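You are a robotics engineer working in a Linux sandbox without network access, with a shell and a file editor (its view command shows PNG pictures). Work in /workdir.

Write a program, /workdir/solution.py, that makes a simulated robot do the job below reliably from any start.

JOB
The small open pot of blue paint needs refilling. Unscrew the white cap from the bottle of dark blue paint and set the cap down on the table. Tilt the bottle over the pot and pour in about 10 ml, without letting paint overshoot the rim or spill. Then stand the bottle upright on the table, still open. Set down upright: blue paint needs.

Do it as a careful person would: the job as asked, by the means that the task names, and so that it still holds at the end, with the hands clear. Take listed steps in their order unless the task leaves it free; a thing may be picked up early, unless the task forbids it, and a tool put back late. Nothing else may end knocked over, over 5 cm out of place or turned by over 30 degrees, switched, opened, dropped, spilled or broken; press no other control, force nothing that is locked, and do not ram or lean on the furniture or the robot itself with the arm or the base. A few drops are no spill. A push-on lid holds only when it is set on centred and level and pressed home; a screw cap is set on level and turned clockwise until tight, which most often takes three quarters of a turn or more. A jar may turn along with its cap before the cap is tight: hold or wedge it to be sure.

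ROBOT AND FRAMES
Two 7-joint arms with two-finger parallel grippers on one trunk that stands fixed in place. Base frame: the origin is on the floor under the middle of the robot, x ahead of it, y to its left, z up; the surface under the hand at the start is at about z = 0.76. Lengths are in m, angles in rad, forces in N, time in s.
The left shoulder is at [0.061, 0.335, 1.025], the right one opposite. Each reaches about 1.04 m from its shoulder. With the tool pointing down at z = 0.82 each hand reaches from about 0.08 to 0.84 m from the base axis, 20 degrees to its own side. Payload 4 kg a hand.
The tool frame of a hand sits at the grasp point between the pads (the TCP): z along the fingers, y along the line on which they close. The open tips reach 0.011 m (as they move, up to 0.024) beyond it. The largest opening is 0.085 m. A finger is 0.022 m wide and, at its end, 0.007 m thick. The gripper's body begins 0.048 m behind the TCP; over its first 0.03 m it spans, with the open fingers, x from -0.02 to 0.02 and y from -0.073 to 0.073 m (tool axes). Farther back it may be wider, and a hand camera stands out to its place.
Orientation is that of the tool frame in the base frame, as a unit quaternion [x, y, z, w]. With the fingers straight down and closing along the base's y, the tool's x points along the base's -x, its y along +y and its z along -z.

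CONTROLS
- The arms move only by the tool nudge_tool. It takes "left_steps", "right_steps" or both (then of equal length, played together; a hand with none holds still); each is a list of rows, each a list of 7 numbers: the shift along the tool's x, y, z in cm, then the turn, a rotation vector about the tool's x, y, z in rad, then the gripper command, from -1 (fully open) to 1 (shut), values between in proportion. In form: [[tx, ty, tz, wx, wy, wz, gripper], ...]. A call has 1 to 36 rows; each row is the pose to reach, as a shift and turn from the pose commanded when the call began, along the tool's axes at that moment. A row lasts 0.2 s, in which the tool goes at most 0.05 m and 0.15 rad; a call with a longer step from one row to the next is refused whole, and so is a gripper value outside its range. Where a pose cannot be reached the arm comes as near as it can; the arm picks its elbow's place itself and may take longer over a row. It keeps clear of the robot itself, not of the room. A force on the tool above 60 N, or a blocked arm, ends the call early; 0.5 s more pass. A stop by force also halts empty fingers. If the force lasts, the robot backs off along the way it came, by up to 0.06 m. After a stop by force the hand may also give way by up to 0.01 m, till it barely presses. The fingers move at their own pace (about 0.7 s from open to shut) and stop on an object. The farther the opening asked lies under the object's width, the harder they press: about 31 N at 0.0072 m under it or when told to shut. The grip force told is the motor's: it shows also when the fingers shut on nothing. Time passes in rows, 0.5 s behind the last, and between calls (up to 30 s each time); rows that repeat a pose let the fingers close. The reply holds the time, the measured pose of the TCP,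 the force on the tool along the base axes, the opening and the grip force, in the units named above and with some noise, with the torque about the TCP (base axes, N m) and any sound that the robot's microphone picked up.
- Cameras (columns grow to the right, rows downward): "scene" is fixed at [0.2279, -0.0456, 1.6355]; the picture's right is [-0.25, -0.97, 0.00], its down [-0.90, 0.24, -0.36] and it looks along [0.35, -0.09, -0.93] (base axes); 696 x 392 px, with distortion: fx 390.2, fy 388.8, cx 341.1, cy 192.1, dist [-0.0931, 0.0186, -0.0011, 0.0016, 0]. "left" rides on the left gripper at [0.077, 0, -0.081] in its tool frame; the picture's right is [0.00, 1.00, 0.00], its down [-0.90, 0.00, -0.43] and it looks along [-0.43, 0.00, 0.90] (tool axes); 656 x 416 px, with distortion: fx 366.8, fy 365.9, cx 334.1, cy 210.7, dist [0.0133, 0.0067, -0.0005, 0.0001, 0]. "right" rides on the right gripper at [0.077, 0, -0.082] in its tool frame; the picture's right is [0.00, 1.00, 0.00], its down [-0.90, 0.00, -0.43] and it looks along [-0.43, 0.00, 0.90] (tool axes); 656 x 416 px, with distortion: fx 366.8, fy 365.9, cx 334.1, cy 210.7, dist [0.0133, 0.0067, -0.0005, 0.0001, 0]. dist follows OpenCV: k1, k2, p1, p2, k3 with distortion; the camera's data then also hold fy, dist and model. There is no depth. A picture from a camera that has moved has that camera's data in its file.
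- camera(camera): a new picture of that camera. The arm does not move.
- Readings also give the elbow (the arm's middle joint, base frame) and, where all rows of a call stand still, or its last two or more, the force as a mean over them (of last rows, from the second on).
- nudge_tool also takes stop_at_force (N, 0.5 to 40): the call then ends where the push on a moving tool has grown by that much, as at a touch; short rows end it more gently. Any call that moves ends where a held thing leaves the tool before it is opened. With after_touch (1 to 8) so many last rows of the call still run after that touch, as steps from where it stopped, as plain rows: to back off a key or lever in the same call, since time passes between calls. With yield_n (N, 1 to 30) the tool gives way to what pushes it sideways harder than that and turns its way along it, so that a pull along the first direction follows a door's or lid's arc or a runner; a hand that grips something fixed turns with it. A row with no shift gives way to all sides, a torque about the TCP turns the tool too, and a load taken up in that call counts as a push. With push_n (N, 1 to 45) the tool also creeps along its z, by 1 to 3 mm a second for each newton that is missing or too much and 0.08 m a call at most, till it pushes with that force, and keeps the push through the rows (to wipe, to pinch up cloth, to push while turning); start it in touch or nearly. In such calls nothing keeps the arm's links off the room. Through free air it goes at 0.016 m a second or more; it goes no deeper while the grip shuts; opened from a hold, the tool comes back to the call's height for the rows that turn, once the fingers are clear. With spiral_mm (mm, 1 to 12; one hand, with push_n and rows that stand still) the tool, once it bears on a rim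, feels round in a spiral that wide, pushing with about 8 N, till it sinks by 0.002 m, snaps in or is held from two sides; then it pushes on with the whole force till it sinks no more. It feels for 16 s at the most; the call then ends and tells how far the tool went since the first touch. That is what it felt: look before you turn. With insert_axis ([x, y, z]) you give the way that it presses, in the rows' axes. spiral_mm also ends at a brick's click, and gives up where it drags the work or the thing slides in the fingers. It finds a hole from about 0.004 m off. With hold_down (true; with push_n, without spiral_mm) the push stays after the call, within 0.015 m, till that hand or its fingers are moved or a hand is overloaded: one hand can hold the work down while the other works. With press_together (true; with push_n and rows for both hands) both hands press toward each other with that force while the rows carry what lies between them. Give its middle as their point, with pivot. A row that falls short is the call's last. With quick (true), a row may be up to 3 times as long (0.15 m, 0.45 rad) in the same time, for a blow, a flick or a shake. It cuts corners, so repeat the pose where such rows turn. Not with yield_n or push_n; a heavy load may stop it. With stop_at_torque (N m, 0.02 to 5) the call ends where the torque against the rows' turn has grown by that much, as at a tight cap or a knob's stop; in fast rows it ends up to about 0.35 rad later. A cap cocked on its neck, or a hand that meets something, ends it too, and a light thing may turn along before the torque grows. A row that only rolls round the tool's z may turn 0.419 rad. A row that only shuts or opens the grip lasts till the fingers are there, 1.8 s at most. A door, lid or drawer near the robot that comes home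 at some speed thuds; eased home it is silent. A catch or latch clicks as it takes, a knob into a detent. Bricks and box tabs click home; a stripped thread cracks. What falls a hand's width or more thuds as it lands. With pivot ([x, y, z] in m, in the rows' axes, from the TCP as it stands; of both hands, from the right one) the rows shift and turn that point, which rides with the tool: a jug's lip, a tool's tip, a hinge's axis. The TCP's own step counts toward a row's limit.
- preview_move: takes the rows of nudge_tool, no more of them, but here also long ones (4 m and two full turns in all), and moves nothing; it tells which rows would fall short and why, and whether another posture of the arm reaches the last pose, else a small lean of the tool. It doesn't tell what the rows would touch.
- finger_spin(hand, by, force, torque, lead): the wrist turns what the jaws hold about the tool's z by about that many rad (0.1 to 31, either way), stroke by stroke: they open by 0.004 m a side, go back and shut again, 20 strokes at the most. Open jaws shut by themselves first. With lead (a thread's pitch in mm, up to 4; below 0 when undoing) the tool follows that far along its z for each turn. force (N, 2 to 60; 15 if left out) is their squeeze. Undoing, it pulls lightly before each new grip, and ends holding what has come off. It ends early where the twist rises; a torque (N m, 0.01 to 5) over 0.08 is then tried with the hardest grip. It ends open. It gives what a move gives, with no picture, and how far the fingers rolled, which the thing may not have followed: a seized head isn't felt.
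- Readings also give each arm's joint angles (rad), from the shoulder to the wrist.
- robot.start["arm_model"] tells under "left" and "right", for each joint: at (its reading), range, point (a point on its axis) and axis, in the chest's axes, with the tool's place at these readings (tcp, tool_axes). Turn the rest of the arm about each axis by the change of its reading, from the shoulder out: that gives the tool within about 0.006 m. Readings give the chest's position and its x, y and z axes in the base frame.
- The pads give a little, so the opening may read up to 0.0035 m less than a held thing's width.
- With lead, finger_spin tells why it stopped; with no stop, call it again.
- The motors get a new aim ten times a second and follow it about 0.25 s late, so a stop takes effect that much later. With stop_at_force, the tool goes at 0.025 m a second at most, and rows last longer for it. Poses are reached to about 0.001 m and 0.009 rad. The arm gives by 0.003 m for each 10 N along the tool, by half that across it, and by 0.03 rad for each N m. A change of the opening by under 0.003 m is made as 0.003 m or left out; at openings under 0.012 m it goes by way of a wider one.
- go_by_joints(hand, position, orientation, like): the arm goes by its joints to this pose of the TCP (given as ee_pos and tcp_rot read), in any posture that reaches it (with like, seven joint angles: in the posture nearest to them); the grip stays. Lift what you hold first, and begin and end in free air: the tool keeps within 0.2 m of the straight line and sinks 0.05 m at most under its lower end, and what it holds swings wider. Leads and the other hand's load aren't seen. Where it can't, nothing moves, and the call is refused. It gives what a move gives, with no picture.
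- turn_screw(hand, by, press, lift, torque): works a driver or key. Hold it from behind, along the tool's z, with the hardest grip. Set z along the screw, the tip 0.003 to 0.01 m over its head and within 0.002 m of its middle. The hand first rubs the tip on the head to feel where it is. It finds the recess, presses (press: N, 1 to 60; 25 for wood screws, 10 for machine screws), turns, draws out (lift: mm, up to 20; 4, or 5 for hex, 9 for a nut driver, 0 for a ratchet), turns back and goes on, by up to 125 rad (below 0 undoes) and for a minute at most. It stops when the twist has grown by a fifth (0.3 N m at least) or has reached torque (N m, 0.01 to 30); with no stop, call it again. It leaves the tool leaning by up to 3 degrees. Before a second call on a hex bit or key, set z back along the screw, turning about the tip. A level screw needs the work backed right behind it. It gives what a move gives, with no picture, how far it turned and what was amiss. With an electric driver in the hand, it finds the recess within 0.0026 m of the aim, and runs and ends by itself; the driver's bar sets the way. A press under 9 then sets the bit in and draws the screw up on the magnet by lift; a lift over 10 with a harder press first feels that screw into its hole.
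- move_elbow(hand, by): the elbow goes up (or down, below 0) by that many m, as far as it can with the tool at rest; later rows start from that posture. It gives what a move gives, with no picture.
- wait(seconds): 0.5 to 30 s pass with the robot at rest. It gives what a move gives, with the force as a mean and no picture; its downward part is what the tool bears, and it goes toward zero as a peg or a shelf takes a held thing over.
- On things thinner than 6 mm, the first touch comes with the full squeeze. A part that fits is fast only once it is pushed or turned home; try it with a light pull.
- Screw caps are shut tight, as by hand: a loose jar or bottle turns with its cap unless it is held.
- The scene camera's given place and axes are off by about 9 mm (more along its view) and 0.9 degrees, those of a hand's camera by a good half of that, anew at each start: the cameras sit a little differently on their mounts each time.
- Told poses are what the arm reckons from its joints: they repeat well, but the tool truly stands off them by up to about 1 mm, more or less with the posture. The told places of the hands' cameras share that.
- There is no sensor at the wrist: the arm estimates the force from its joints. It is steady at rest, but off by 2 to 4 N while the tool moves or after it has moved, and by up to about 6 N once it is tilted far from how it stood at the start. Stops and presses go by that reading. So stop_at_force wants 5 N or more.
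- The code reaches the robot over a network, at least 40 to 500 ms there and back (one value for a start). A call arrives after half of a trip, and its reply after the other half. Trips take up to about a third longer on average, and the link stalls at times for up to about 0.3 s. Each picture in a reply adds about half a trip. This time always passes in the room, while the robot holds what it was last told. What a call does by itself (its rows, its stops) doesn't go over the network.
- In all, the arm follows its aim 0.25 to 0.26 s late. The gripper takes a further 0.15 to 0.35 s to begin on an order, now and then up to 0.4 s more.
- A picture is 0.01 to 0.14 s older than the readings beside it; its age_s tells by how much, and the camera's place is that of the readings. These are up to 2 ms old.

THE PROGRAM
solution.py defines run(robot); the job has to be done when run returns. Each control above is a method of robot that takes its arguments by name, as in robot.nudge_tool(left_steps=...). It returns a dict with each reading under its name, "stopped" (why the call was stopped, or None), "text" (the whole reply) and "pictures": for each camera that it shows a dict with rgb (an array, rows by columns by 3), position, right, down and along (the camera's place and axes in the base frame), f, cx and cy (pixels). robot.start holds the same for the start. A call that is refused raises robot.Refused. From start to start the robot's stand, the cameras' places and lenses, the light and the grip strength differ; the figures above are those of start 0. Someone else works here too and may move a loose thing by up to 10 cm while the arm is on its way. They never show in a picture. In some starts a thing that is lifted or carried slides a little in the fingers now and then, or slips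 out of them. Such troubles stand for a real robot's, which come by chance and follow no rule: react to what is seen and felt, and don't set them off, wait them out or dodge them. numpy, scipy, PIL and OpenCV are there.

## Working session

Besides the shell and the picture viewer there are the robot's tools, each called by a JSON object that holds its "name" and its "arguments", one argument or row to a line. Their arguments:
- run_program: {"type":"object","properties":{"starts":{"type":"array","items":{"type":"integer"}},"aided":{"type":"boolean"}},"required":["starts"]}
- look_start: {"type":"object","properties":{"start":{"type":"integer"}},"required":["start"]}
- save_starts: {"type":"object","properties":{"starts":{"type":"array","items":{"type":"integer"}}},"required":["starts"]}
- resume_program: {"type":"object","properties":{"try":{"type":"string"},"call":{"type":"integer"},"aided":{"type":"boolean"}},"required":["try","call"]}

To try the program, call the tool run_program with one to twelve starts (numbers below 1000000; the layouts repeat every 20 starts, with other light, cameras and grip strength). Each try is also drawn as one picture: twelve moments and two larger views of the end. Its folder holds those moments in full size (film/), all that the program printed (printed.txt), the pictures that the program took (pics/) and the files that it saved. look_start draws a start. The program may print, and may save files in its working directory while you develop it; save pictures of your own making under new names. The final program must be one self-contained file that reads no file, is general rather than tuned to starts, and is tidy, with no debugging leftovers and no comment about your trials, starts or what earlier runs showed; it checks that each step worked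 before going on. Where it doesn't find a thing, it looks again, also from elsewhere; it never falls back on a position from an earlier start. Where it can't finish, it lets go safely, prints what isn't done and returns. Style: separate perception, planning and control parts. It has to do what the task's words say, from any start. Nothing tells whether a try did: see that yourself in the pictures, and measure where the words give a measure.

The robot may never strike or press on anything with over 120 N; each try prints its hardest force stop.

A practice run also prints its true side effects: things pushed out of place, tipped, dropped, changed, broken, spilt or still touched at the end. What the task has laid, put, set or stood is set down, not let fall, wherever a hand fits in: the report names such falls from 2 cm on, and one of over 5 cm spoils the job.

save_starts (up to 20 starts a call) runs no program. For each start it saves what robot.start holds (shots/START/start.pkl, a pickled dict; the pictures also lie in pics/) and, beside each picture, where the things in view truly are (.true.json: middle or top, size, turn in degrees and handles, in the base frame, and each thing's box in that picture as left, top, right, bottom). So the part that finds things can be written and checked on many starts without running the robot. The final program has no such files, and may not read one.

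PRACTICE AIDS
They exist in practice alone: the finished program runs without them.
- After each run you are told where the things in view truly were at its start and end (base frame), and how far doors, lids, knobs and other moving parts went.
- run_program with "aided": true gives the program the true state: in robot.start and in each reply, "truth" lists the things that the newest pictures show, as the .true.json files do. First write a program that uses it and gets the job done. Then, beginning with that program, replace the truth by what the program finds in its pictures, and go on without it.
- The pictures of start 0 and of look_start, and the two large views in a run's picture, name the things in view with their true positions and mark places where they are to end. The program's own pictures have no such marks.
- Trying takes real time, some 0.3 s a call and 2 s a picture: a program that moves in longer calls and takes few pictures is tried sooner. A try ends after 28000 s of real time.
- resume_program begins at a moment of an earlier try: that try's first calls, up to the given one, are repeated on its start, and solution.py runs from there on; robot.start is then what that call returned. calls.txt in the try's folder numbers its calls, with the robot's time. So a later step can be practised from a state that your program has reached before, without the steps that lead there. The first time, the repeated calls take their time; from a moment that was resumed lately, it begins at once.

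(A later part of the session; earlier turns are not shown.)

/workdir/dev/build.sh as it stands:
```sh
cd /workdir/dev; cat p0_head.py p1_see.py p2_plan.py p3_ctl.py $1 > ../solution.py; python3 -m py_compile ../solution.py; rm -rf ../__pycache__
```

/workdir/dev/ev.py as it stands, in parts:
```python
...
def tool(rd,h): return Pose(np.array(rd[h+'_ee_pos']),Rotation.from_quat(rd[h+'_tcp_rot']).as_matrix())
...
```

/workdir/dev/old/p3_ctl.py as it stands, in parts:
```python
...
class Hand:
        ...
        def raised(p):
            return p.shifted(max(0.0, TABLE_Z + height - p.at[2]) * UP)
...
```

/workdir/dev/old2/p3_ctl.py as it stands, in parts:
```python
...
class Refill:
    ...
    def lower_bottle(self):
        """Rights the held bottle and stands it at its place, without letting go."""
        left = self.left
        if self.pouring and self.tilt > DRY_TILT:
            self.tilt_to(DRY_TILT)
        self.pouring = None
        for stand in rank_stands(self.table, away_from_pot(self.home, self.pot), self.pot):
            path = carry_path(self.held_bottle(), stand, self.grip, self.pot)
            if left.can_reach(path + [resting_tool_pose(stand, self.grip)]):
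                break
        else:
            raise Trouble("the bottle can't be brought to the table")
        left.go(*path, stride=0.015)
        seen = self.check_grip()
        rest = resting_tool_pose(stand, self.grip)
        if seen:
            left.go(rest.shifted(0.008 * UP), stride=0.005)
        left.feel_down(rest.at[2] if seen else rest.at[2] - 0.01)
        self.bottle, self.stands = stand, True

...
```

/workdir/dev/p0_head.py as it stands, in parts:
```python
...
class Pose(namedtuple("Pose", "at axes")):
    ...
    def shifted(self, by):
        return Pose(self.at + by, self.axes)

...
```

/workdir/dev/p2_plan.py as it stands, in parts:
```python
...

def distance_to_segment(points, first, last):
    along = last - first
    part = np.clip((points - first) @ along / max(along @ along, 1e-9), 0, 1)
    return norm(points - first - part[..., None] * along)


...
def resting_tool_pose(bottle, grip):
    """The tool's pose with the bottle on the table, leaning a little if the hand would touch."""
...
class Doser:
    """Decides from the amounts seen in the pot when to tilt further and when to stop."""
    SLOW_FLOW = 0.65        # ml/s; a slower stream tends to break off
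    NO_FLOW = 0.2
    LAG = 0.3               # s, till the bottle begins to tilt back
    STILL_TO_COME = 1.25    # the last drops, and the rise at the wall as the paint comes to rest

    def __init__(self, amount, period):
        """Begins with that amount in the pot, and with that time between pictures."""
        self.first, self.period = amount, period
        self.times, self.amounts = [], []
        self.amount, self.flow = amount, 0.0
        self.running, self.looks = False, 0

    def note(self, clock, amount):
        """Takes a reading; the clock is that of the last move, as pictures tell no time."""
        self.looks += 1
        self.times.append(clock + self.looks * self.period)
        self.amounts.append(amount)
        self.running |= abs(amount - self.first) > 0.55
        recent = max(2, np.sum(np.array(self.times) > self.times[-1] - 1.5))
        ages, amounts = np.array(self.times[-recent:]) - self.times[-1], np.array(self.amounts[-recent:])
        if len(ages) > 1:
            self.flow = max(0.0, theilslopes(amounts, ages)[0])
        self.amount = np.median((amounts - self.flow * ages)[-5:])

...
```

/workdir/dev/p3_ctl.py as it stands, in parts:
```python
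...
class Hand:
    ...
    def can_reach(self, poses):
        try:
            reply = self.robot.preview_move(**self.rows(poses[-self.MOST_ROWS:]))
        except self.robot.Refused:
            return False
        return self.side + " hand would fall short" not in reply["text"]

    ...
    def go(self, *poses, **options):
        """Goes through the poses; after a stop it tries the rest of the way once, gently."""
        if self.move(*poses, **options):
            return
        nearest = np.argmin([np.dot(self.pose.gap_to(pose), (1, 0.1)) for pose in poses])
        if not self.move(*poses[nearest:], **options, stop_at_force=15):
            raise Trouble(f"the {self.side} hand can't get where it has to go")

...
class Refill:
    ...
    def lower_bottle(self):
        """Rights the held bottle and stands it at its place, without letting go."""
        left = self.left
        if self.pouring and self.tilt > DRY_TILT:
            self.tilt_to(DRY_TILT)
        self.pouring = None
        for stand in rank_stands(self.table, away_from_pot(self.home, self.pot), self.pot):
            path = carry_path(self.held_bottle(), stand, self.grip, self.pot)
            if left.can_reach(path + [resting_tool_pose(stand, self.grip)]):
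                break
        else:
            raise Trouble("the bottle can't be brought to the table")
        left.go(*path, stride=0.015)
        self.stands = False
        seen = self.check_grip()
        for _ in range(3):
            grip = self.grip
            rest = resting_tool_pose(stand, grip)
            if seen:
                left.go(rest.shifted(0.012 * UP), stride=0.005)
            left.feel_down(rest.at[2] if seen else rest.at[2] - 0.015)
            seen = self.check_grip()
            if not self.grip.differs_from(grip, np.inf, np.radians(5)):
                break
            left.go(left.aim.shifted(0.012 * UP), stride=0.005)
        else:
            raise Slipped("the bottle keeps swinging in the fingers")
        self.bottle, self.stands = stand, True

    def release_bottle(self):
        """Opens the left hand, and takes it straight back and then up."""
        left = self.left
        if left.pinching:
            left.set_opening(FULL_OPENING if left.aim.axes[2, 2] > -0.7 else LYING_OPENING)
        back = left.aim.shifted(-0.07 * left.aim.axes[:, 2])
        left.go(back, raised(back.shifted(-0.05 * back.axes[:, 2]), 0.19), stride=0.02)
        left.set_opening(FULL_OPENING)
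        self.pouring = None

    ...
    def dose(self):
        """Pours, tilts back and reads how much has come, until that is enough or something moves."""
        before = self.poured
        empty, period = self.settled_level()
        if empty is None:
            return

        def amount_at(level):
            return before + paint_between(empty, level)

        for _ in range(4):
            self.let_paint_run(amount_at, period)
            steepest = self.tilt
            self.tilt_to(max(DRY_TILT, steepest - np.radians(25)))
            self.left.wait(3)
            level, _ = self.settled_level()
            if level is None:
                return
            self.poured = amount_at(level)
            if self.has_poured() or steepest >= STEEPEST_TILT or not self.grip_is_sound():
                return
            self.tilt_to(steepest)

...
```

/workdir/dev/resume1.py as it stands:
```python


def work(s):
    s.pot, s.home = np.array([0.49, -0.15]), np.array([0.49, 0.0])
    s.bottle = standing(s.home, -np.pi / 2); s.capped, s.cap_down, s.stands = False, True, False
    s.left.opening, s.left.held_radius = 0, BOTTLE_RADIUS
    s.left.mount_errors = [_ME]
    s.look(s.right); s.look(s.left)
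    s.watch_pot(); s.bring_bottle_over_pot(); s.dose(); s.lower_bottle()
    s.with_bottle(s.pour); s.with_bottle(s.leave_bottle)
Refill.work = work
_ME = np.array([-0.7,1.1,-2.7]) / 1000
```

```bash
cd /workdir/dev; cat p1_see.py
```

```text
# ---------------------------------------------------------------------------- perception

Colour = namedtuple("Colour", "blueness light")
Sighting = namedtuple("Sighting", "pose merit")
Pot = namedtuple("Pot", "xy level merit")


def best_of(findings):
    return max(filter(None, findings), key=lambda finding: finding.merit, default=None)


class View:
    """A picture with its camera model and its colours sorted into wood, white and blue."""

    def __init__(self, picture, mount_error=np.zeros(3)):
        axes = np.column_stack([picture["right"], picture["down"], picture["along"]])
        self.camera = Pose(np.asarray(picture["position"]) + axes @ mount_error, axes)
        self.focal = np.array([picture["f"], picture.get("fy", picture["f"])])
        self.centre = np.array([picture["cx"], picture["cy"]])
        self.dist = np.asarray(picture.get("dist", np.zeros(5)), float)
        self.size = np.array(picture["rgb"].shape[1::-1])

        self.log = np.log(cv2.GaussianBlur(picture["rgb"].astype(np.float32), (0, 0), 0.8) + 6)
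        red, green, blue = cv2.split(self.log)
        warm = blue - red < -0.3
        wood = np.median(self.log[warm], axis=0) if warm.mean() > 0.02 else np.array([5, 4.8, 4.48])
        # Measured against the table's wood, so that a colour cast drops out: 0 on wood,
        # about 0.5 on white or grey, about 0.85 on the paint.
        self.blueness = blue - red - np.float32(wood[2] - wood[0])
        greenness = green - red - (wood[1] - wood[0])
        self.light = green - wood[1]
        self.wood = (abs(self.blueness) < 0.14) & (abs(greenness) < 0.1) & (self.light > -0.9)
        self.white = (abs(self.blueness - 0.53) < 0.17) & (self.light > -0.15)
        self.blue = ((abs(self.blueness - 1.03) < 0.37) & (abs(self.light + 0.57) < 0.83)
                     & (abs(greenness / (abs(self.blueness) + 1e-6) - 0.46) < 0.16))

    def project(self, points):
        local = self.camera.local(points)
        x, y = np.moveaxis(local[..., :2] / np.maximum(local[..., 2:], 1e-3), -1, 0)
        k1, k2, p1, p2, k3 = self.dist
        r2 = np.minimum(x * x + y * y, 2.0)
        gain = 1 + r2 * (k1 + r2 * (k2 + r2 * k3))
        bent = [x * gain + 2 * p1 * x * y + p2 * (r2 + 2 * x * x),
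                y * gain + p1 * (r2 + 2 * y * y) + 2 * p2 * x * y]
        return np.stack(bent, axis=-1) * self.focal + self.centre

    def rays(self, pixels):
        flat = (np.reshape(pixels, (-1, 1, 2)) - self.centre) / self.focal
        flat = cv2.undistortPoints(flat, np.eye(3), self.dist).reshape(-1, 2)
        return np.column_stack([flat, np.ones(len(flat))]) @ self.camera.axes.T

    def at_height(self, rays, height):
        """Where the rays pass that height over the table, as x and y."""
        eye = self.camera.at
        return eye[:2] + rays[:, :2] * (TABLE_Z + height - eye[2]) / np.minimum(rays[:, 2:], -1e-3)

    def shows(self, pixels):
        inside = (pixels > 1) & (pixels < self.size - 2)
        return inside[..., 0] & inside[..., 1]

    @staticmethod
    def sample(image, pixels):
        """Reads the image at an array of pixels of shape (m, n, 2)."""
        return cv2.remap(np.asarray(image, np.float32), pixels.astype(np.float32), None,
                         cv2.INTER_LINEAR, borderMode=cv2.BORDER_REPLICATE)

    def crossings(self, points, tangents):
        """The pixels of points on an edge, and the directions across that edge in the picture."""
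        pixels = self.project(points)
        along = self.project(points + 1e-4 * tangents) - pixels
        return pixels, along[..., ::-1] * [1, -1] / np.maximum(norm(along), 1e-9)[..., None]

    def sharpness(self, pixels, reach):
        """From 0 to 1, how much the colour differs between that far before and behind each pixel."""
        change = self.sample(self.log, pixels + reach) - self.sample(self.log, pixels - reach)
        step = np.sqrt(np.einsum("...i,...i", change, change))
        return step / (step + 0.25) * self.shows(pixels)

    def patches(self, mask, height, least_area, most_area):
        """The mask's patches over the work area that have such a true area if they are at that
        height, the largest first, each as its middle pixel and its place."""
        _, _, stats, middles = cv2.connectedComponentsWithStats(mask.astype(np.uint8))
        found = []
        for number in 1 + np.argsort(-stats[1:, cv2.CC_STAT_AREA])[:20]:
            pixels, xy = stats[number, cv2.CC_STAT_AREA], self.at_height(self.rays(middles[number]), height)[0]
            area = pixels * (self.camera.local(on_table(xy) + height * UP)[2] / self.focal[0]) ** 2
            if pixels > 50 and least_area < area < most_area and 0.2 < xy[0] < 0.95 and abs(xy[1]) < 0.6:
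                found.append((middles[number], xy))
        return found

    def band_colours(self, pose, bands):
        """The blueness and light of each (low, high, radius) band of a round thing, or nan where
        it doesn't show. Later bands hide earlier ones."""
        canvas = np.zeros(self.size[::-1], np.uint8)
        for number, (low, high, radius) in enumerate(bands, 1):
            rims = np.concatenate([radius * RING + low * UP, radius * RING + high * UP])
            hull = cv2.convexHull(np.round(self.project(pose.place(rims))).astype(np.int32))
            cv2.fillConvexPoly(canvas, hull, number)
        regions = [canvas == number for number in range(1, len(bands) + 1)]
        return [Colour(*(np.median(image[region]) if region.sum() >= 15 else np.nan
                         for image in (self.blueness, self.light))) for region in regions]


class Lathe(namedtuple("Lathe", "profile rings")):
    """A round solid: its profile as (height, radius) and its edges as (height, radius, side).

    The side is 1 for the half of an edge that faces the eye, -1 for the other, 0 for both.
    """

    def outline(self, eye):
        """The visible edges in the solid's own frame, as points and tangents."""
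        azimuth, away = bearing(eye), max(norm(eye[:2]), 1e-6)
        points, tangents = [], []
        for (low, first), (high, last) in zip(self.profile, self.profile[1:]):
            slope = (last - first) / (high - low)
            for height in np.arange(low + 0.0007, high, 0.0016):
                radius = first + slope * (height - low)
                cosine = (radius - slope * (height - eye[2])) / away
                for side in (1, -1) if abs(cosine) < 0.95 else ():
                    out = heading(azimuth + side * np.arccos(cosine))
                    points.append(radius * out + height * UP)
                    tangents.append(slope * out + UP)
        for height, radius, side in self.rings:
            for angle in np.arange(0.0008, 2 * np.pi * radius, 0.0016) / radius:
                if side * np.cos(angle) >= 0:
                    points.append(radius * heading(azimuth + angle) + height * UP)
                    tangents.append(heading(azimuth + angle + np.pi / 2))
        return np.array(points), np.array(tangents)


class OpenFingers:
    """The edges of the fully open pads that the hand's own camera sees, in the tool frame."""
    EDGES = np.array([[[6, 42.5, 11], [-6, 42.5, 11]], [[-11, 42.5, 5], [-11, 42.5, -12]],
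                      [[11, 44.0, 6], [11, 44.0, -22]], [[11, 50.0, 6], [11, 50.0, -22]],
                      [[10.5, 43.5, 9.3], [10.5, 48.5, 9.3]]]) / 1000

    def outline(self, eye):
        edges = np.concatenate([self.EDGES, self.EDGES * [1, -1, 1]])
        points = np.linspace(edges[:, 0], edges[:, 1], 8)
        along = edges[:, 1] - edges[:, 0]
        tangents = np.broadcast_to(along / norm(along)[:, None], points.shape)
        return points.reshape(-1, 3), tangents.reshape(-1, 3)


LABEL = (0.013, 0.060)
SHOULDER_PROFILE = [(0.072, BOTTLE_RADIUS), (0.077, 0.0158), (0.081, 0.013)]
NECK_PROFILE = [(CAP_SEAT, NECK_RADIUS), (BOTTLE_HEIGHT, NECK_RADIUS)]
LABEL_RINGS = [(height, BOTTLE_RADIUS, 1) for height in LABEL]
MOUTH_RINGS = [(BOTTLE_HEIGHT, NECK_RADIUS, -1), (BOTTLE_HEIGHT, NECK_RADIUS - 0.0012, 0)]
CAPPED_BOTTLE = Lathe(
    [(0.004, BOTTLE_RADIUS), *SHOULDER_PROFILE, (CAP_SEAT, CAP_RADIUS), (CAP_SEAT + 0.014, CAP_RADIUS)],
    [*LABEL_RINGS, (CAP_SEAT, CAP_RADIUS, 1), (CAP_SEAT + CAP_HEIGHT, CAP_RADIUS - 0.0004, 0)])
OPEN_BOTTLE = Lathe([(0.004, BOTTLE_RADIUS), *SHOULDER_PROFILE, *NECK_PROFILE], LABEL_RINGS + MOUTH_RINGS)
LOOSE_CAP = Lathe([(0.0, CAP_RADIUS), (0.014, CAP_RADIUS)],
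                  [(0.0, CAP_RADIUS, 1), (CAP_HEIGHT, CAP_RADIUS - 0.0004, 0)])
# The edges that the holding hand's camera sees, as (height, radius, from and to which degree):
# the mouth outside and inside, the neck's foot, the collar, the shoulder and the label.
HELD_BOTTLE_ARCS = [(BOTTLE_HEIGHT, NECK_RADIUS, -90, 90), (BOTTLE_HEIGHT, NECK_RADIUS - 0.0012, -180, 180),
                    (0.0856, 0.0088, 100, 260), (0.085, 0.0113, 90, 270),
                    (0.0717, BOTTLE_RADIUS, 100, 260), (LABEL[1], BOTTLE_RADIUS, 110, 250)]


def edge_strengths(view, solid, pose_of, middle, spans, grid):
    """For each grid point round the middle, how sharp an edge each outline point lies on."""
    pose = pose_of(middle)
    points, tangents = solid.outline(pose.local(view.camera.at))
    pixels, across = view.crossings(pose.place(points), tangents @ pose.axes.T)
    swings = np.array([10 * (view.project(pose_of(middle + 0.1 * span).place(points)) - pixels)
                       for span in np.diag(spans)])
    stride = np.median(norm(swings), axis=1).max() * (grid[1, -1] - grid[0, -1])
    return view.sharpness(pixels + np.tensordot(grid, swings, 1), max(1.3, 0.45 * stride) * across)


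def distinct(ranked, spacing, most):
    """The first few of the ranked points that lie that far apart along some axis."""
    chosen = []
    for point in ranked[:300]:
        if len(chosen) < most and all(np.any(abs(point - other) > spacing) for other in chosen):
            chosen.append(point)
    return chosen


def fit_edges(view, solid, pose_of, spans):
    """Finds the parameters, each within its span of zero, whose pose lays the solid's outline
    on the picture's edges. The merit is the share of the outline in view that lies on an edge."""
    spans = np.array(spans, float)

    def search(middle, scale, count):
        grid = box_grid(1, [count] * len(spans))
        strengths = edge_strengths(view, solid, pose_of, middle, scale * spans, grid)
        order = np.argsort(-strengths.mean(axis=1))
        return middle + grid[order] * scale * spans, strengths[order[0]]

    guess = np.zeros(len(spans))
    fits = []
    for seed in distinct([guess, *search(guess, 1.0, 15)[0]], 0.2 * spans, 5):
        for scale in (0.18, 0.05):
            ranked, strength = search(seed, scale, 7)
            seed = ranked[0]
        fits.append((seed, strength))
    seed, strength = max(fits, key=lambda fit: fit[1].mean())
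    return Sighting(pose_of(seed), np.sum(strength > 0.3) / max(np.sum(strength > 0), 0.6 * len(strength)))


def measure_mount_error(picture, tool):
    """How far the camera sits off its told place, in its own axes, judged by the open fingers."""
    view = View(picture)
    seen = fit_edges(view, OpenFingers(), lambda p: tool.shifted(view.camera.axes @ p), [0.012, 0.012, 0.016])
    return (tool.at - seen.pose.at) @ view.camera.axes if seen.merit > 0.7 else None


def fit_on_table(view, solid, guess, span):
    """Fits a standing or lying solid within that span of the guess."""
    if is_upright(guess):
        # The free height takes up what is left of the camera's error.
        seen = fit_edges(view, solid, guess.shifted, [span, span, 0.005])
        return Sighting(Pose(on_table(seen.pose.at), guess.axes), seen.merit)
    middle = guess.place(solid.profile[-1][0] / 2 * UP)

    def rolled(p):
        swing = turn(p[2] * UP)
        return Pose(middle + [p[0], p[1], 0] + swing @ (guess.at - middle), swing @ guess.axes)

    return fit_edges(view, solid, rolled, [span, span, 0.3])


def bottle_colours(view, pose):
    """The colours of the bottle's label, shoulder and top, if it has that pose."""
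    label, _, shoulder, _, top = view.band_colours(pose, [
        (*LABEL, 0.016), (LABEL[1], 0.072, BOTTLE_RADIUS), (0.072, 0.078, 0.015),
        (0.084, CAP_SEAT, CAP_RADIUS), (0.091, 0.099, 0.007)])
    return label, shoulder, top


def wears_cap(view, pose):
    _, shoulder, top = bottle_colours(view, pose)
    return top.blueness < 0.66 and top.light > shoulder.light + 0.1


def looks_like_bottle(view, pose):
    label, shoulder, _ = bottle_colours(view, pose)
    return shoulder.blueness > 0.58 and not label.blueness > shoulder.blueness - 0.2


def fit_bottle(view, capped, guess):
    """The bottle near the guess, or None."""
    seen = fit_on_table(view, CAPPED_BOTTLE if capped else OPEN_BOTTLE, guess, 0.018)
    genuine = looks_like_bottle(view, seen.pose) and (wears_cap(view, seen.pose) or not capped)
    return seen if seen.merit > 0.7 and genuine else None


def find_bottle(view, capped):
    """The bottle, found by its blue shoulder: standing if there is one, else lying."""
    upright = [standing(xy + 0.008 * heading(bearing(xy - view.camera.at[:2]))[:2])
               for _, xy in view.patches(view.blue, 0.074, 4e-5, 2e-3)]
    fallen = (lying(xy - 0.027 * heading(azimuth)[:2], azimuth, BOTTLE_RADIUS, BOTTLE_HEIGHT)
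              for _, xy in view.patches(view.blue, 0.025, 1e-4, 1.4e-3)
              for azimuth in np.radians(np.arange(0, 360, 30)))
    labelled = (guess for guess in fallen if bottle_colours(view, guess)[0].blueness > 0.15)
    for guesses in (upright, itertools.islice(labelled, 24)):
        seen = best_of(fit_bottle(view, capped, guess) for guess in guesses)
        if seen and seen.merit > 0.83:
            return seen
    return None


def blue_ends(view, lines):
    """Where the blue first ends along each line of pixels, as a part of its length, else nan."""
    values = cv2.GaussianBlur(view.sample(view.blueness, lines), (7, 1), 1.5)
    inside = np.median(values[:, :4])
    steps = values.shape[1] - 1
    left = values < inside - 0.22
    first = np.argmax(left, axis=1)
    rows = np.arange(len(lines))
    before, after = values[rows, first - 1], values[rows, first]
    ends = (first - (inside - 0.22 - after) / np.maximum(before - after, 1e-6)) / steps
    return np.where(left.any(axis=1) & (first > 0), ends, np.nan)


def fit_pot(view, middle):
    """Fits the pot to the blue patch round that pixel, which is the paint's surface as far as
    the rim lets it be seen. Gives None if the patch has another shape."""
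    guess = view.at_height(view.rays(middle), 0.02)[0]
    scale = view.focal[0] / norm(view.camera.at - on_table(guess))
    spokes = scale * heading(np.linspace(0, 2 * np.pi, 72, endpoint=False))[:, :2]
    radii = np.linspace(0.004, 0.038, 145)      # the very middle glints where the stream lands
    ends = radii[0] + np.ptp(radii) * blue_ends(view, middle + spokes[:, None] * radii[:, None])
    if np.isfinite(ends).sum() <= 40:
        return None
    rays = view.rays((middle + spokes * ends[:, None])[np.isfinite(ends)])

    def misses(p):
        xy, level = p[:2] / 1000, p[2] / 1000
        paint = norm(view.at_height(rays, level) - xy) - paint_radius(level)
        rim = norm(view.at_height(rays, POT_HEIGHT) - xy) - POT_BORE
        return np.append(scale * np.maximum(paint, rim), 0.15 * (p[2] - 16))

    rough = least_squares(misses, np.append(1000 * guess, 16), loss="soft_l1", max_nfev=15)
    fit = least_squares(misses, rough.x, loss="cauchy", f_scale=0.7, max_nfev=15)
    merit = np.sum(abs(fit.fun[:-1]) < max(1.3, 0.0009 * scale)) / len(spokes)
    level = fit.x[2] / 1000
    return Pot(fit.x[:2] / 1000, level, merit) if merit > 0.6 and 0.003 < level < 0.03 else None


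def find_pot(view):
    return best_of(fit_pot(view, middle) for middle, _ in view.patches(view.blue, 0.02, 2e-4, 2.2e-3))


def pot_stays(view, xy):
    pot = fit_pot(view, view.project(on_table(xy) + 0.02 * UP))
    return pot is not None and norm(pot.xy - xy) < 0.004


def read_level(view, xy):
    """The paint's height on the pot's far wall, or None where it doesn't show clearly."""
    far = heading(bearing(xy - view.camera.at[:2]) + np.radians(np.linspace(-50, 50, 41)))
    heights = np.linspace(0.006, POT_HEIGHT + 0.002, 120)
    wall = on_table(xy) + far[:, None] * paint_radius(heights)[:, None] + heights[:, None] * UP
    levels = heights[0] + np.ptp(heights) * blue_ends(view, view.project(wall))
    if np.isfinite(levels).mean() < 0.6:
        return None
    agreeing = abs(levels - np.nanmedian(levels)) < 0.0007
    return float(levels[agreeing].mean()) if agreeing.mean() > 0.5 else None


def find_loose_cap(view, near, radius):
    """The cap, standing or lying on the table within that radius, or None."""
    found = []
    for _, xy in view.patches(view.white, 0.012, 1e-4, 1.1e-3):
        if norm(xy - near) < radius:
            guesses = [standing(xy)] + [lying(xy, azimuth, CAP_RADIUS, CAP_HEIGHT)
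                                        for azimuth in np.radians(np.arange(0, 360, 30))]
            for guess in guesses:
                seen = fit_on_table(view, LOOSE_CAP, guess, 0.008)
                body, = view.band_colours(seen.pose, [(0, CAP_HEIGHT, CAP_RADIUS)])
                if seen.merit > 0.75 and 0.3 < body.blueness < 0.7 and body.light > -0.4:
                    found.append(seen)
                    if is_upright(guess) and seen.merit > 0.9:
                        break
    return best_of(found)


def measure_grip(view, tool, planned):
    """The open bottle's pose in the holding tool's frame, or None if it isn't seen there.

    It may have slid and swung far from the planned pose, in the plane of the pads. The search
    runs over shifts across the line of sight, sideways and along it, and over the swing."""
    heights, radii, angles = np.array([(height, radius, angle) for height, radius, first, last in HELD_BOTTLE_ARCS
                                       for angle in np.radians(np.arange(first, last + 1, 13))]).T
    points = radii[:, None] * heading(angles) + (heights[:, None] - CAP_SEAT) * UP
    neck = planned.place(CAP_SEAT * UP)
    sight = (neck - CAMERA_PLACE) / norm(neck - CAMERA_PLACE)
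    shifts = np.array([np.cross([0, 1, 0], sight), [0, 1, 0], sight])

    def frames(tries):
        return neck + tries[:, :3] @ shifts, turn(tries[:, 3:] * [0, 1, 0]) @ planned.axes

    def ranked(tries, reach):
        necks, axes = frames(tries)
        turned = np.swapaxes(tool.axes @ axes, 1, 2)
        pixels, across = view.crossings(tool.place(necks)[:, None] + points @ turned,
                                        heading(angles + np.pi / 2) @ turned)
        merits = view.sharpness(pixels, reach * across).mean(axis=1)
        return tries[np.argsort(-merits)], merits.max()

    coarse = box_grid([0.02, 0, 0.024, 0.5], [41, 1, 13, 15]) + [-0.013, 0, 0.002, 0.2]
    fine = box_grid([0.001, 0.001, 0.003, 0.06], [5, 3, 3, 5])
    fits = []
    for seed in distinct(ranked(coarse, 3.5)[0], [0.003, 1, 0.005, 0.12], 8):
        for scale, reach in ((1, 2.5), (0.5, 1.6), (0.25, 1.2), (0.12, 1.2)):
            tries, merit = ranked(seed + scale * fine, reach)
            seed = tries[0]
        necks, axes = frames(tries[:1])
        fits.append(Sighting(Pose(necks[0] - CAP_SEAT * axes[0, :, 2], axes[0]), merit))
    seen = best_of(fits)
    far_off = seen.pose.differs_from(planned, 0.012, np.radians(12))
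    return seen.pose if seen.merit > (0.62 if far_off else 0.44) else None


class TableMap:
    """Which parts of the table were seen to be bare wood."""
    CELL = 0.005

    def __init__(self):
        x, y = np.meshgrid(np.arange(0.15, 1.0, self.CELL), np.arange(-0.6, 0.7, self.CELL), indexing="ij")
        self.cells = np.stack([x, y, np.full_like(x, TABLE_Z)], axis=-1)
        self.bare = np.zeros(x.shape, bool)

    def add(self, view):
        pixels = view.project(self.cells)
        near = norm(self.cells - view.camera.at) < 0.65
        wood = (view.sample(view.wood, pixels) > 0.7) & view.shows(pixels) & near
        self.bare |= cv2.morphologyEx(wood.astype(np.uint8), cv2.MORPH_OPEN, np.ones((3, 3))) > 0

    def renew(self, view, xy):
        """Takes the table round that place from this view alone. Tells whether it is bare."""
        away = norm(self.cells[..., :2] - xy)
        self.bare &= away > 0.055
        self.add(view)
        return not self.unknown()[away < 0.03].any()

    def unknown(self):
        """The cells not seen to be bare, without small specks of paint."""
        return cv2.morphologyEx((~self.bare).astype(np.uint8), cv2.MORPH_OPEN, np.ones((3, 3))) > 0

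    def clutter(self):
        """The unknown cells behind the table's front edge."""
        return self.unknown() & (self.depth() > 0)

    def depth(self):
        """How far behind the table's front edge each cell lies."""
        return self.CELL * np.cumsum(np.cumsum(self.bare, axis=0) > 0, axis=0)

    def room(self):
        """Each cell's distance from the nearest one not known to be bare."""
        return self.CELL * cv2.distanceTransform((~self.unknown()).astype(np.uint8), cv2.DIST_L2, 5)
```

```bash
cd /workdir/dev; cp p2_plan.py p2_plan.bak; cp p3_ctl.py p3_ctl.bak; python3 - <<'E'
import re
p=open('p2_plan.py').read()
p=p.replace('''def distance_to_segment(points, first, last):''','''def retreat(tool):
    """The left hand's way off the bottle: straight back, and then up."""
    return [tool.shifted(-0.07 * tool.axes[:, 2]), raised(tool.shifted(-0.12 * tool.axes[:, 2]), 0.19)]


def distance_to_segment(points, first, last):''',1)
p=p.replace('''    NO_FLOW = 0.2
''','''    NO_FLOW = 0.2
    FAINTEST = 0.55         # a moving shadow can shift the reading by almost this much
''',1)
p=p.replace("abs(amount - self.first) > 0.55","abs(amount - self.first) > self.FAINTEST")
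open('p2_plan.py','w').write(p)
c=open('p3_ctl.py').read()
c=c.replace('''            if left.can_reach(path + [resting_tool_pose(stand, self.grip)]):
''','''            rest = resting_tool_pose(stand, self.grip)
            if left.can_reach([*path, rest, *retreat(rest)]):
''',1)
c=c.replace('''        """Opens the left hand, and takes it straight back and then up."""
''','',1)
c=c.replace('''        back = left.aim.shifted(-0.07 * left.aim.axes[:, 2])
        left.go(back, raised(back.shifted(-0.05 * back.axes[:, 2]), 0.19), stride=0.02)
''','''        left.go(*retreat(left.aim), stride=0.02)
''',1)
c=c.replace('''            self.poured = amount_at(level)
            if self.has''','''            self.poured = amount_at(level) if amount_at(level) > before + Doser.FAINTEST else before
            if self.has''',1)
open('p3_ctl.py','w').write(c)
E
diff p2_plan.bak p2_plan.py; diff p3_ctl.bak p3_ctl.py; sh build.sh "devwrap.py resume1.py"; cd ../runs; for d in 021_start*; do echo $d; grep -A1 -E "== release_bottle" $d/log.txt | grep nudge | cut -c1-140; grep -B3 -m1 "== twist_cap_off" $d/log.txt | grep nudge | cut -c1-140; done
```

```text
50a51,55
> def retreat(tool):
>     """The left hand's way off the bottle: straight back, and then up."""
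>     return [tool.shifted(-0.07 * tool.axes[:, 2]), raised(tool.shifted(-0.12 * tool.axes[:, 2]), 0.19)]
> 
> 
184a190
>     FAINTEST = 0.55         # a moving shadow can shift the reading by almost this much
200c206
<         self.running |= abs(amount - self.first) > 0.55
---
>         self.running |= abs(amount - self.first) > self.FAINTEST
263c263,264
<             if left.can_reach(path + [resting_tool_pose(stand, self.grip)]):
---
>             rest = resting_tool_pose(stand, self.grip)
>             if left.can_reach([*path, rest, *retreat(rest)]):
285d285
<         """Opens the left hand, and takes it straight back and then up."""
289,290c289
<         back = left.aim.shifted(-0.07 * left.aim.axes[:, 2])
<         left.go(back, raised(back.shifted(-0.05 * back.axes[:, 2]), 0.19), stride=0.02)
---
>         left.go(*retreat(left.aim), stride=0.02)
449c448
<             self.poured = amount_at(level)
---
>             self.poured = amount_at(level) if amount_at(level) > before + Doser.FAINTEST else before
021_start24
#121 nudge_ left n=1 t=161.3 [590.8  52.1 804.8] w=85.3 F [2.2, 0.2, 2.7] q -0.44 1.45 -0.72 1.42 -0.83 0.92 2.47  
#11 nudge_ left n=1 t=15.9 [591.1  51.9 805. ] w=34.0 F [1.7, 2.5, 0.8] q -0.43 1.44 -0.70 1.42 -0.85 0.94 2.48  
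021_start25
#160 nudge_ left n=1 t=143.3 [538.7  50.5 805.8] w=85.1 F [3.3, -0.1, -1.2] q -0.42 1.36 -0.58 1.63 -1.06 0.94 2.72  
#11 nudge_ left n=1 t=12.8 [539.4  51.  805.6] w=34.0 F [4.3, 2.4, -3.3] q -0.41 1.35 -0.56 1.62 -1.08 0.96 2.73  
021_start26
#145 nudge_ left n=1 t=152.9 [490.4   2.6 805.1] w=85.3 F [-1.1, -0.9, -0.7] q -0.28 1.30 -0.47 1.80 -1.35 0.95 2.99  
#11 nudge_ left n=1 t=13.9 [490.4   2.2 805.1] w=34.0 F [-0.6, 0.5, -1.7] q -0.25 1.29 -0.43 1.80 -1.37 0.99 2.99  
021_start27
#122 nudge_ left n=1 t=194.2 [590.4  51.6 805.8] w=85.2 F [1.2, -0.4, 1.3] q -0.53 1.55 -0.93 1.42 -0.55 0.81 2.29  
#11 nudge_ left n=1 t=17.5 [590.4  51.3 805.1] w=34.0 F [1.5, 0.3, 5.9] q -0.53 1.55 -0.93 1.42 -0.55 0.80 2.29  
021_start28
#166 nudge_ left n=1 t=136.4 [539.4  51.4 804.9] w=85.1 F [-3.0, 2.0, 2.4] q -0.38 1.33 -0.50 1.63 -1.13 1.00 2.77  
#11 nudge_ left n=1 t=12.9 [539.8  51.3 804.8] w=34.0 F [-2.2, 4.2, 1.5] q -0.37 1.33 -0.49 1.63 -1.14 1.01 2.77  
021_start29
#126 nudge_ left n=1 t=170.9 [489.9   0.6 805.3] w=85.1 F [3.2, 1.3, -1.0] q -0.36 1.36 -0.62 1.79 -1.24 0.82 2.93  
#11 nudge_ left n=1 t=15.6 [490.2   0.5 805.2] w=34.0 F [1.8, 3.4, -1.7] q -0.35 1.35 -0.59 1.80 -1.27 0.84 2.95  
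021_start30
#149 nudge_ left n=1 t=139.6 [589.4  49.6 804.5] w=85.1 F [0.8, -0.5, -1.0] q -0.55 1.50 -0.85 1.63 -0.98 0.63 2.67  
#11 nudge_ left n=1 t=13.3 [589.5  49.8 804.9] w=33.3 F [2.3, -1.0, -1.1] q -0.68 1.67 -1.07 1.80 -1.25 0.28 3.05  
021_start31
#186 nudge_ left n=1 t=132.3 [540.7  51.6 805.5] w=84.8 F [0.1, 2.1, -0.4] q -0.61 1.57 -0.97 1.62 -0.54 0.66 2.36  
#11 nudge_ left n=1 t=11.8 [540.7  51.6 805.5] w=34.1 F [0.6, 3.4, -0.9] q -0.61 1.56 -0.96 1.61 -0.56 0.67 2.37  
021_start32
#183 nudge_ left n=1 t=139.4 [590.   52.  805.3] w=84.7 F [0.9, 4.5, 3.0] q -0.39 1.34 -0.53 1.63 -1.31 0.91 2.83  
#11 nudge_ left n=1 t=12.5 [590.4  51.5 805.3] w=33.8 F [0.3, 4.4, 1.0] q -0.29 1.34 -0.43 1.43 -1.13 1.12 2.63  
021_start33
#137 nudge_ left n=1 t=151.3 [540.6  51.3 806.2] w=85.2 F [5.3, -4.8, 0.7] q -0.51 1.41 -0.77 1.64 -0.85 0.76 2.56  
#11 nudge_ left n=1 t=14.1 [540.6  51.9 804.7] w=34.0 F [5.2, -5.4, -0.7] q -0.52 1.45 -0.77 1.62 -0.85 0.80 2.58  
021_start34
#143 nudge_ left n=1 t=134.5 [540.1  51.4 805.8] w=85.3 F [2.3, -3.4, -0.9] q -0.55 1.47 -0.82 1.62 -0.78 0.76 2.53  
#11 nudge_ left n=1 t=13.1 [540.6  51.6 805.7] w=33.9 F [1.7, -1.7, -0.8] q -0.54 1.47 -0.80 1.62 -0.80 0.77 2.55  
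021_start35
#132 nudge_ left n=1 t=162.8 [538.9  51.6 805.3] w=85.2 F [-1.5, 1.7, -2.5] q -0.42 1.36 -0.58 1.63 -1.06 0.94 2.72  
#11 nudge_ left n=1 t=15.2 [539.3  52.  805.2] w=34.0 F [-0.8, 2.1, -1.9] q -0.41 1.35 -0.56 1.63 -1.07 0.95 2.73  
```

{"name": "resume_program", "arguments": {
  "try": "016_start20",
  "call": 363,
  "aided": true
}}

```text
start 20: the program ran to its end; ended at 764 s after 379 calls; force stops 0; side effects: none; picture: runs/026_start20/film.png
truly, at the start (base frame, m): blue paint bottle middle [0.49, 0.0, 0.81], turned -90.0 degrees; blue paint pot middle [0.49, -0.15, 0.774], turned -90.0 degrees; craft table top [0.72, -0.15, 0.76], turned -90.0 degrees; paint bottle cap middle [0.49, 0.0, 0.856], turned -90.0 degrees; small mixing cup middle [0.645, 0.195, 0.78], turned -90.0 degrees; turntable plate middle [0.68, -0.42, 0.788], turned to -0.0 degrees (shut 0.0, open 360.0); painting turntable middle [0.68, -0.42, 0.77], turned -90.0 degrees; bare oval cement stone middle [0.65, 0.31, 0.769], turned -102.0 degrees; pink pot lid middle [0.75, 0.185, 0.784], turned -90.0 degrees; paint bottle cap middle [0.815, 0.075, 0.856], turned -78.0 degrees; pink paint pot middle [0.75, 0.185, 0.773], turned -90.0 degrees; cotton swab middle [0.741, -0.335, 0.762], turned -100.0 degrees; wooden stirring stick middle [0.703, 0.27, 0.761], turned -94.0 degrees; slate blue oval stone middle [0.728, -0.17, 0.77], turned -87.0 degrees; cotton swab middle [0.763, -0.335, 0.762], turned -93.0 degrees; white paint bottle middle [0.815, 0.075, 0.81], turned -78.0 degrees
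truly, at the end (base frame, m): blue paint bottle middle [0.485, 0.0, 0.81], turned -105.0 degrees; blue paint pot middle [0.49, -0.15, 0.774], turned -90.0 degrees; craft table top [0.72, -0.15, 0.76], turned -90.0 degrees; paint bottle cap middle [0.396, -0.09, 0.767], turned -90.0 degrees; small mixing cup middle [0.645, 0.195, 0.78], turned -90.0 degrees; turntable plate middle [0.68, -0.42, 0.788], turned to -0.0 degrees (shut 0.0, open 360.0); slate blue oval stone middle [0.728, -0.17, 0.77], turned -87.0 degrees; bare oval cement stone middle [0.65, 0.31, 0.769], turned -102.0 degrees; painting turntable middle [0.68, -0.42, 0.77], turned -90.0 degrees; pink pot lid middle [0.75, 0.185, 0.784], turned -90.0 degrees; cotton swab middle [0.741, -0.335, 0.762], turned -100.0 degrees; paper towel middle [0.738, -0.138, 0.76], its own corners [[0.607, 0.01, 0.76], [0.589, -0.269, 0.76], [0.869, -0.287, 0.76], [0.887, -0.007, 0.76]], 100% lying open; wooden stirring stick middle [0.703, 0.27, 0.761], turned -94.0 degrees; pink paint pot middle [0.75, 0.185, 0.773], turned -90.0 degrees; cotton swab middle [0.763, -0.335, 0.762], turned -93.0 degrees; paint bottle cap middle [0.815, 0.075, 0.856], turned -78.0 degrees
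truly, parts that move: turntable plate turns from 0 (shut) to 360 (open) degrees: -0 at the start, -0 to -0 on the way, -0 at the end
!! dose 0.00
!! dose 0.00
!! dose 0.00
!! dose 0.00
!! dose 0.00
!! dose 10.01
Done: 10.0 ml poured.
```

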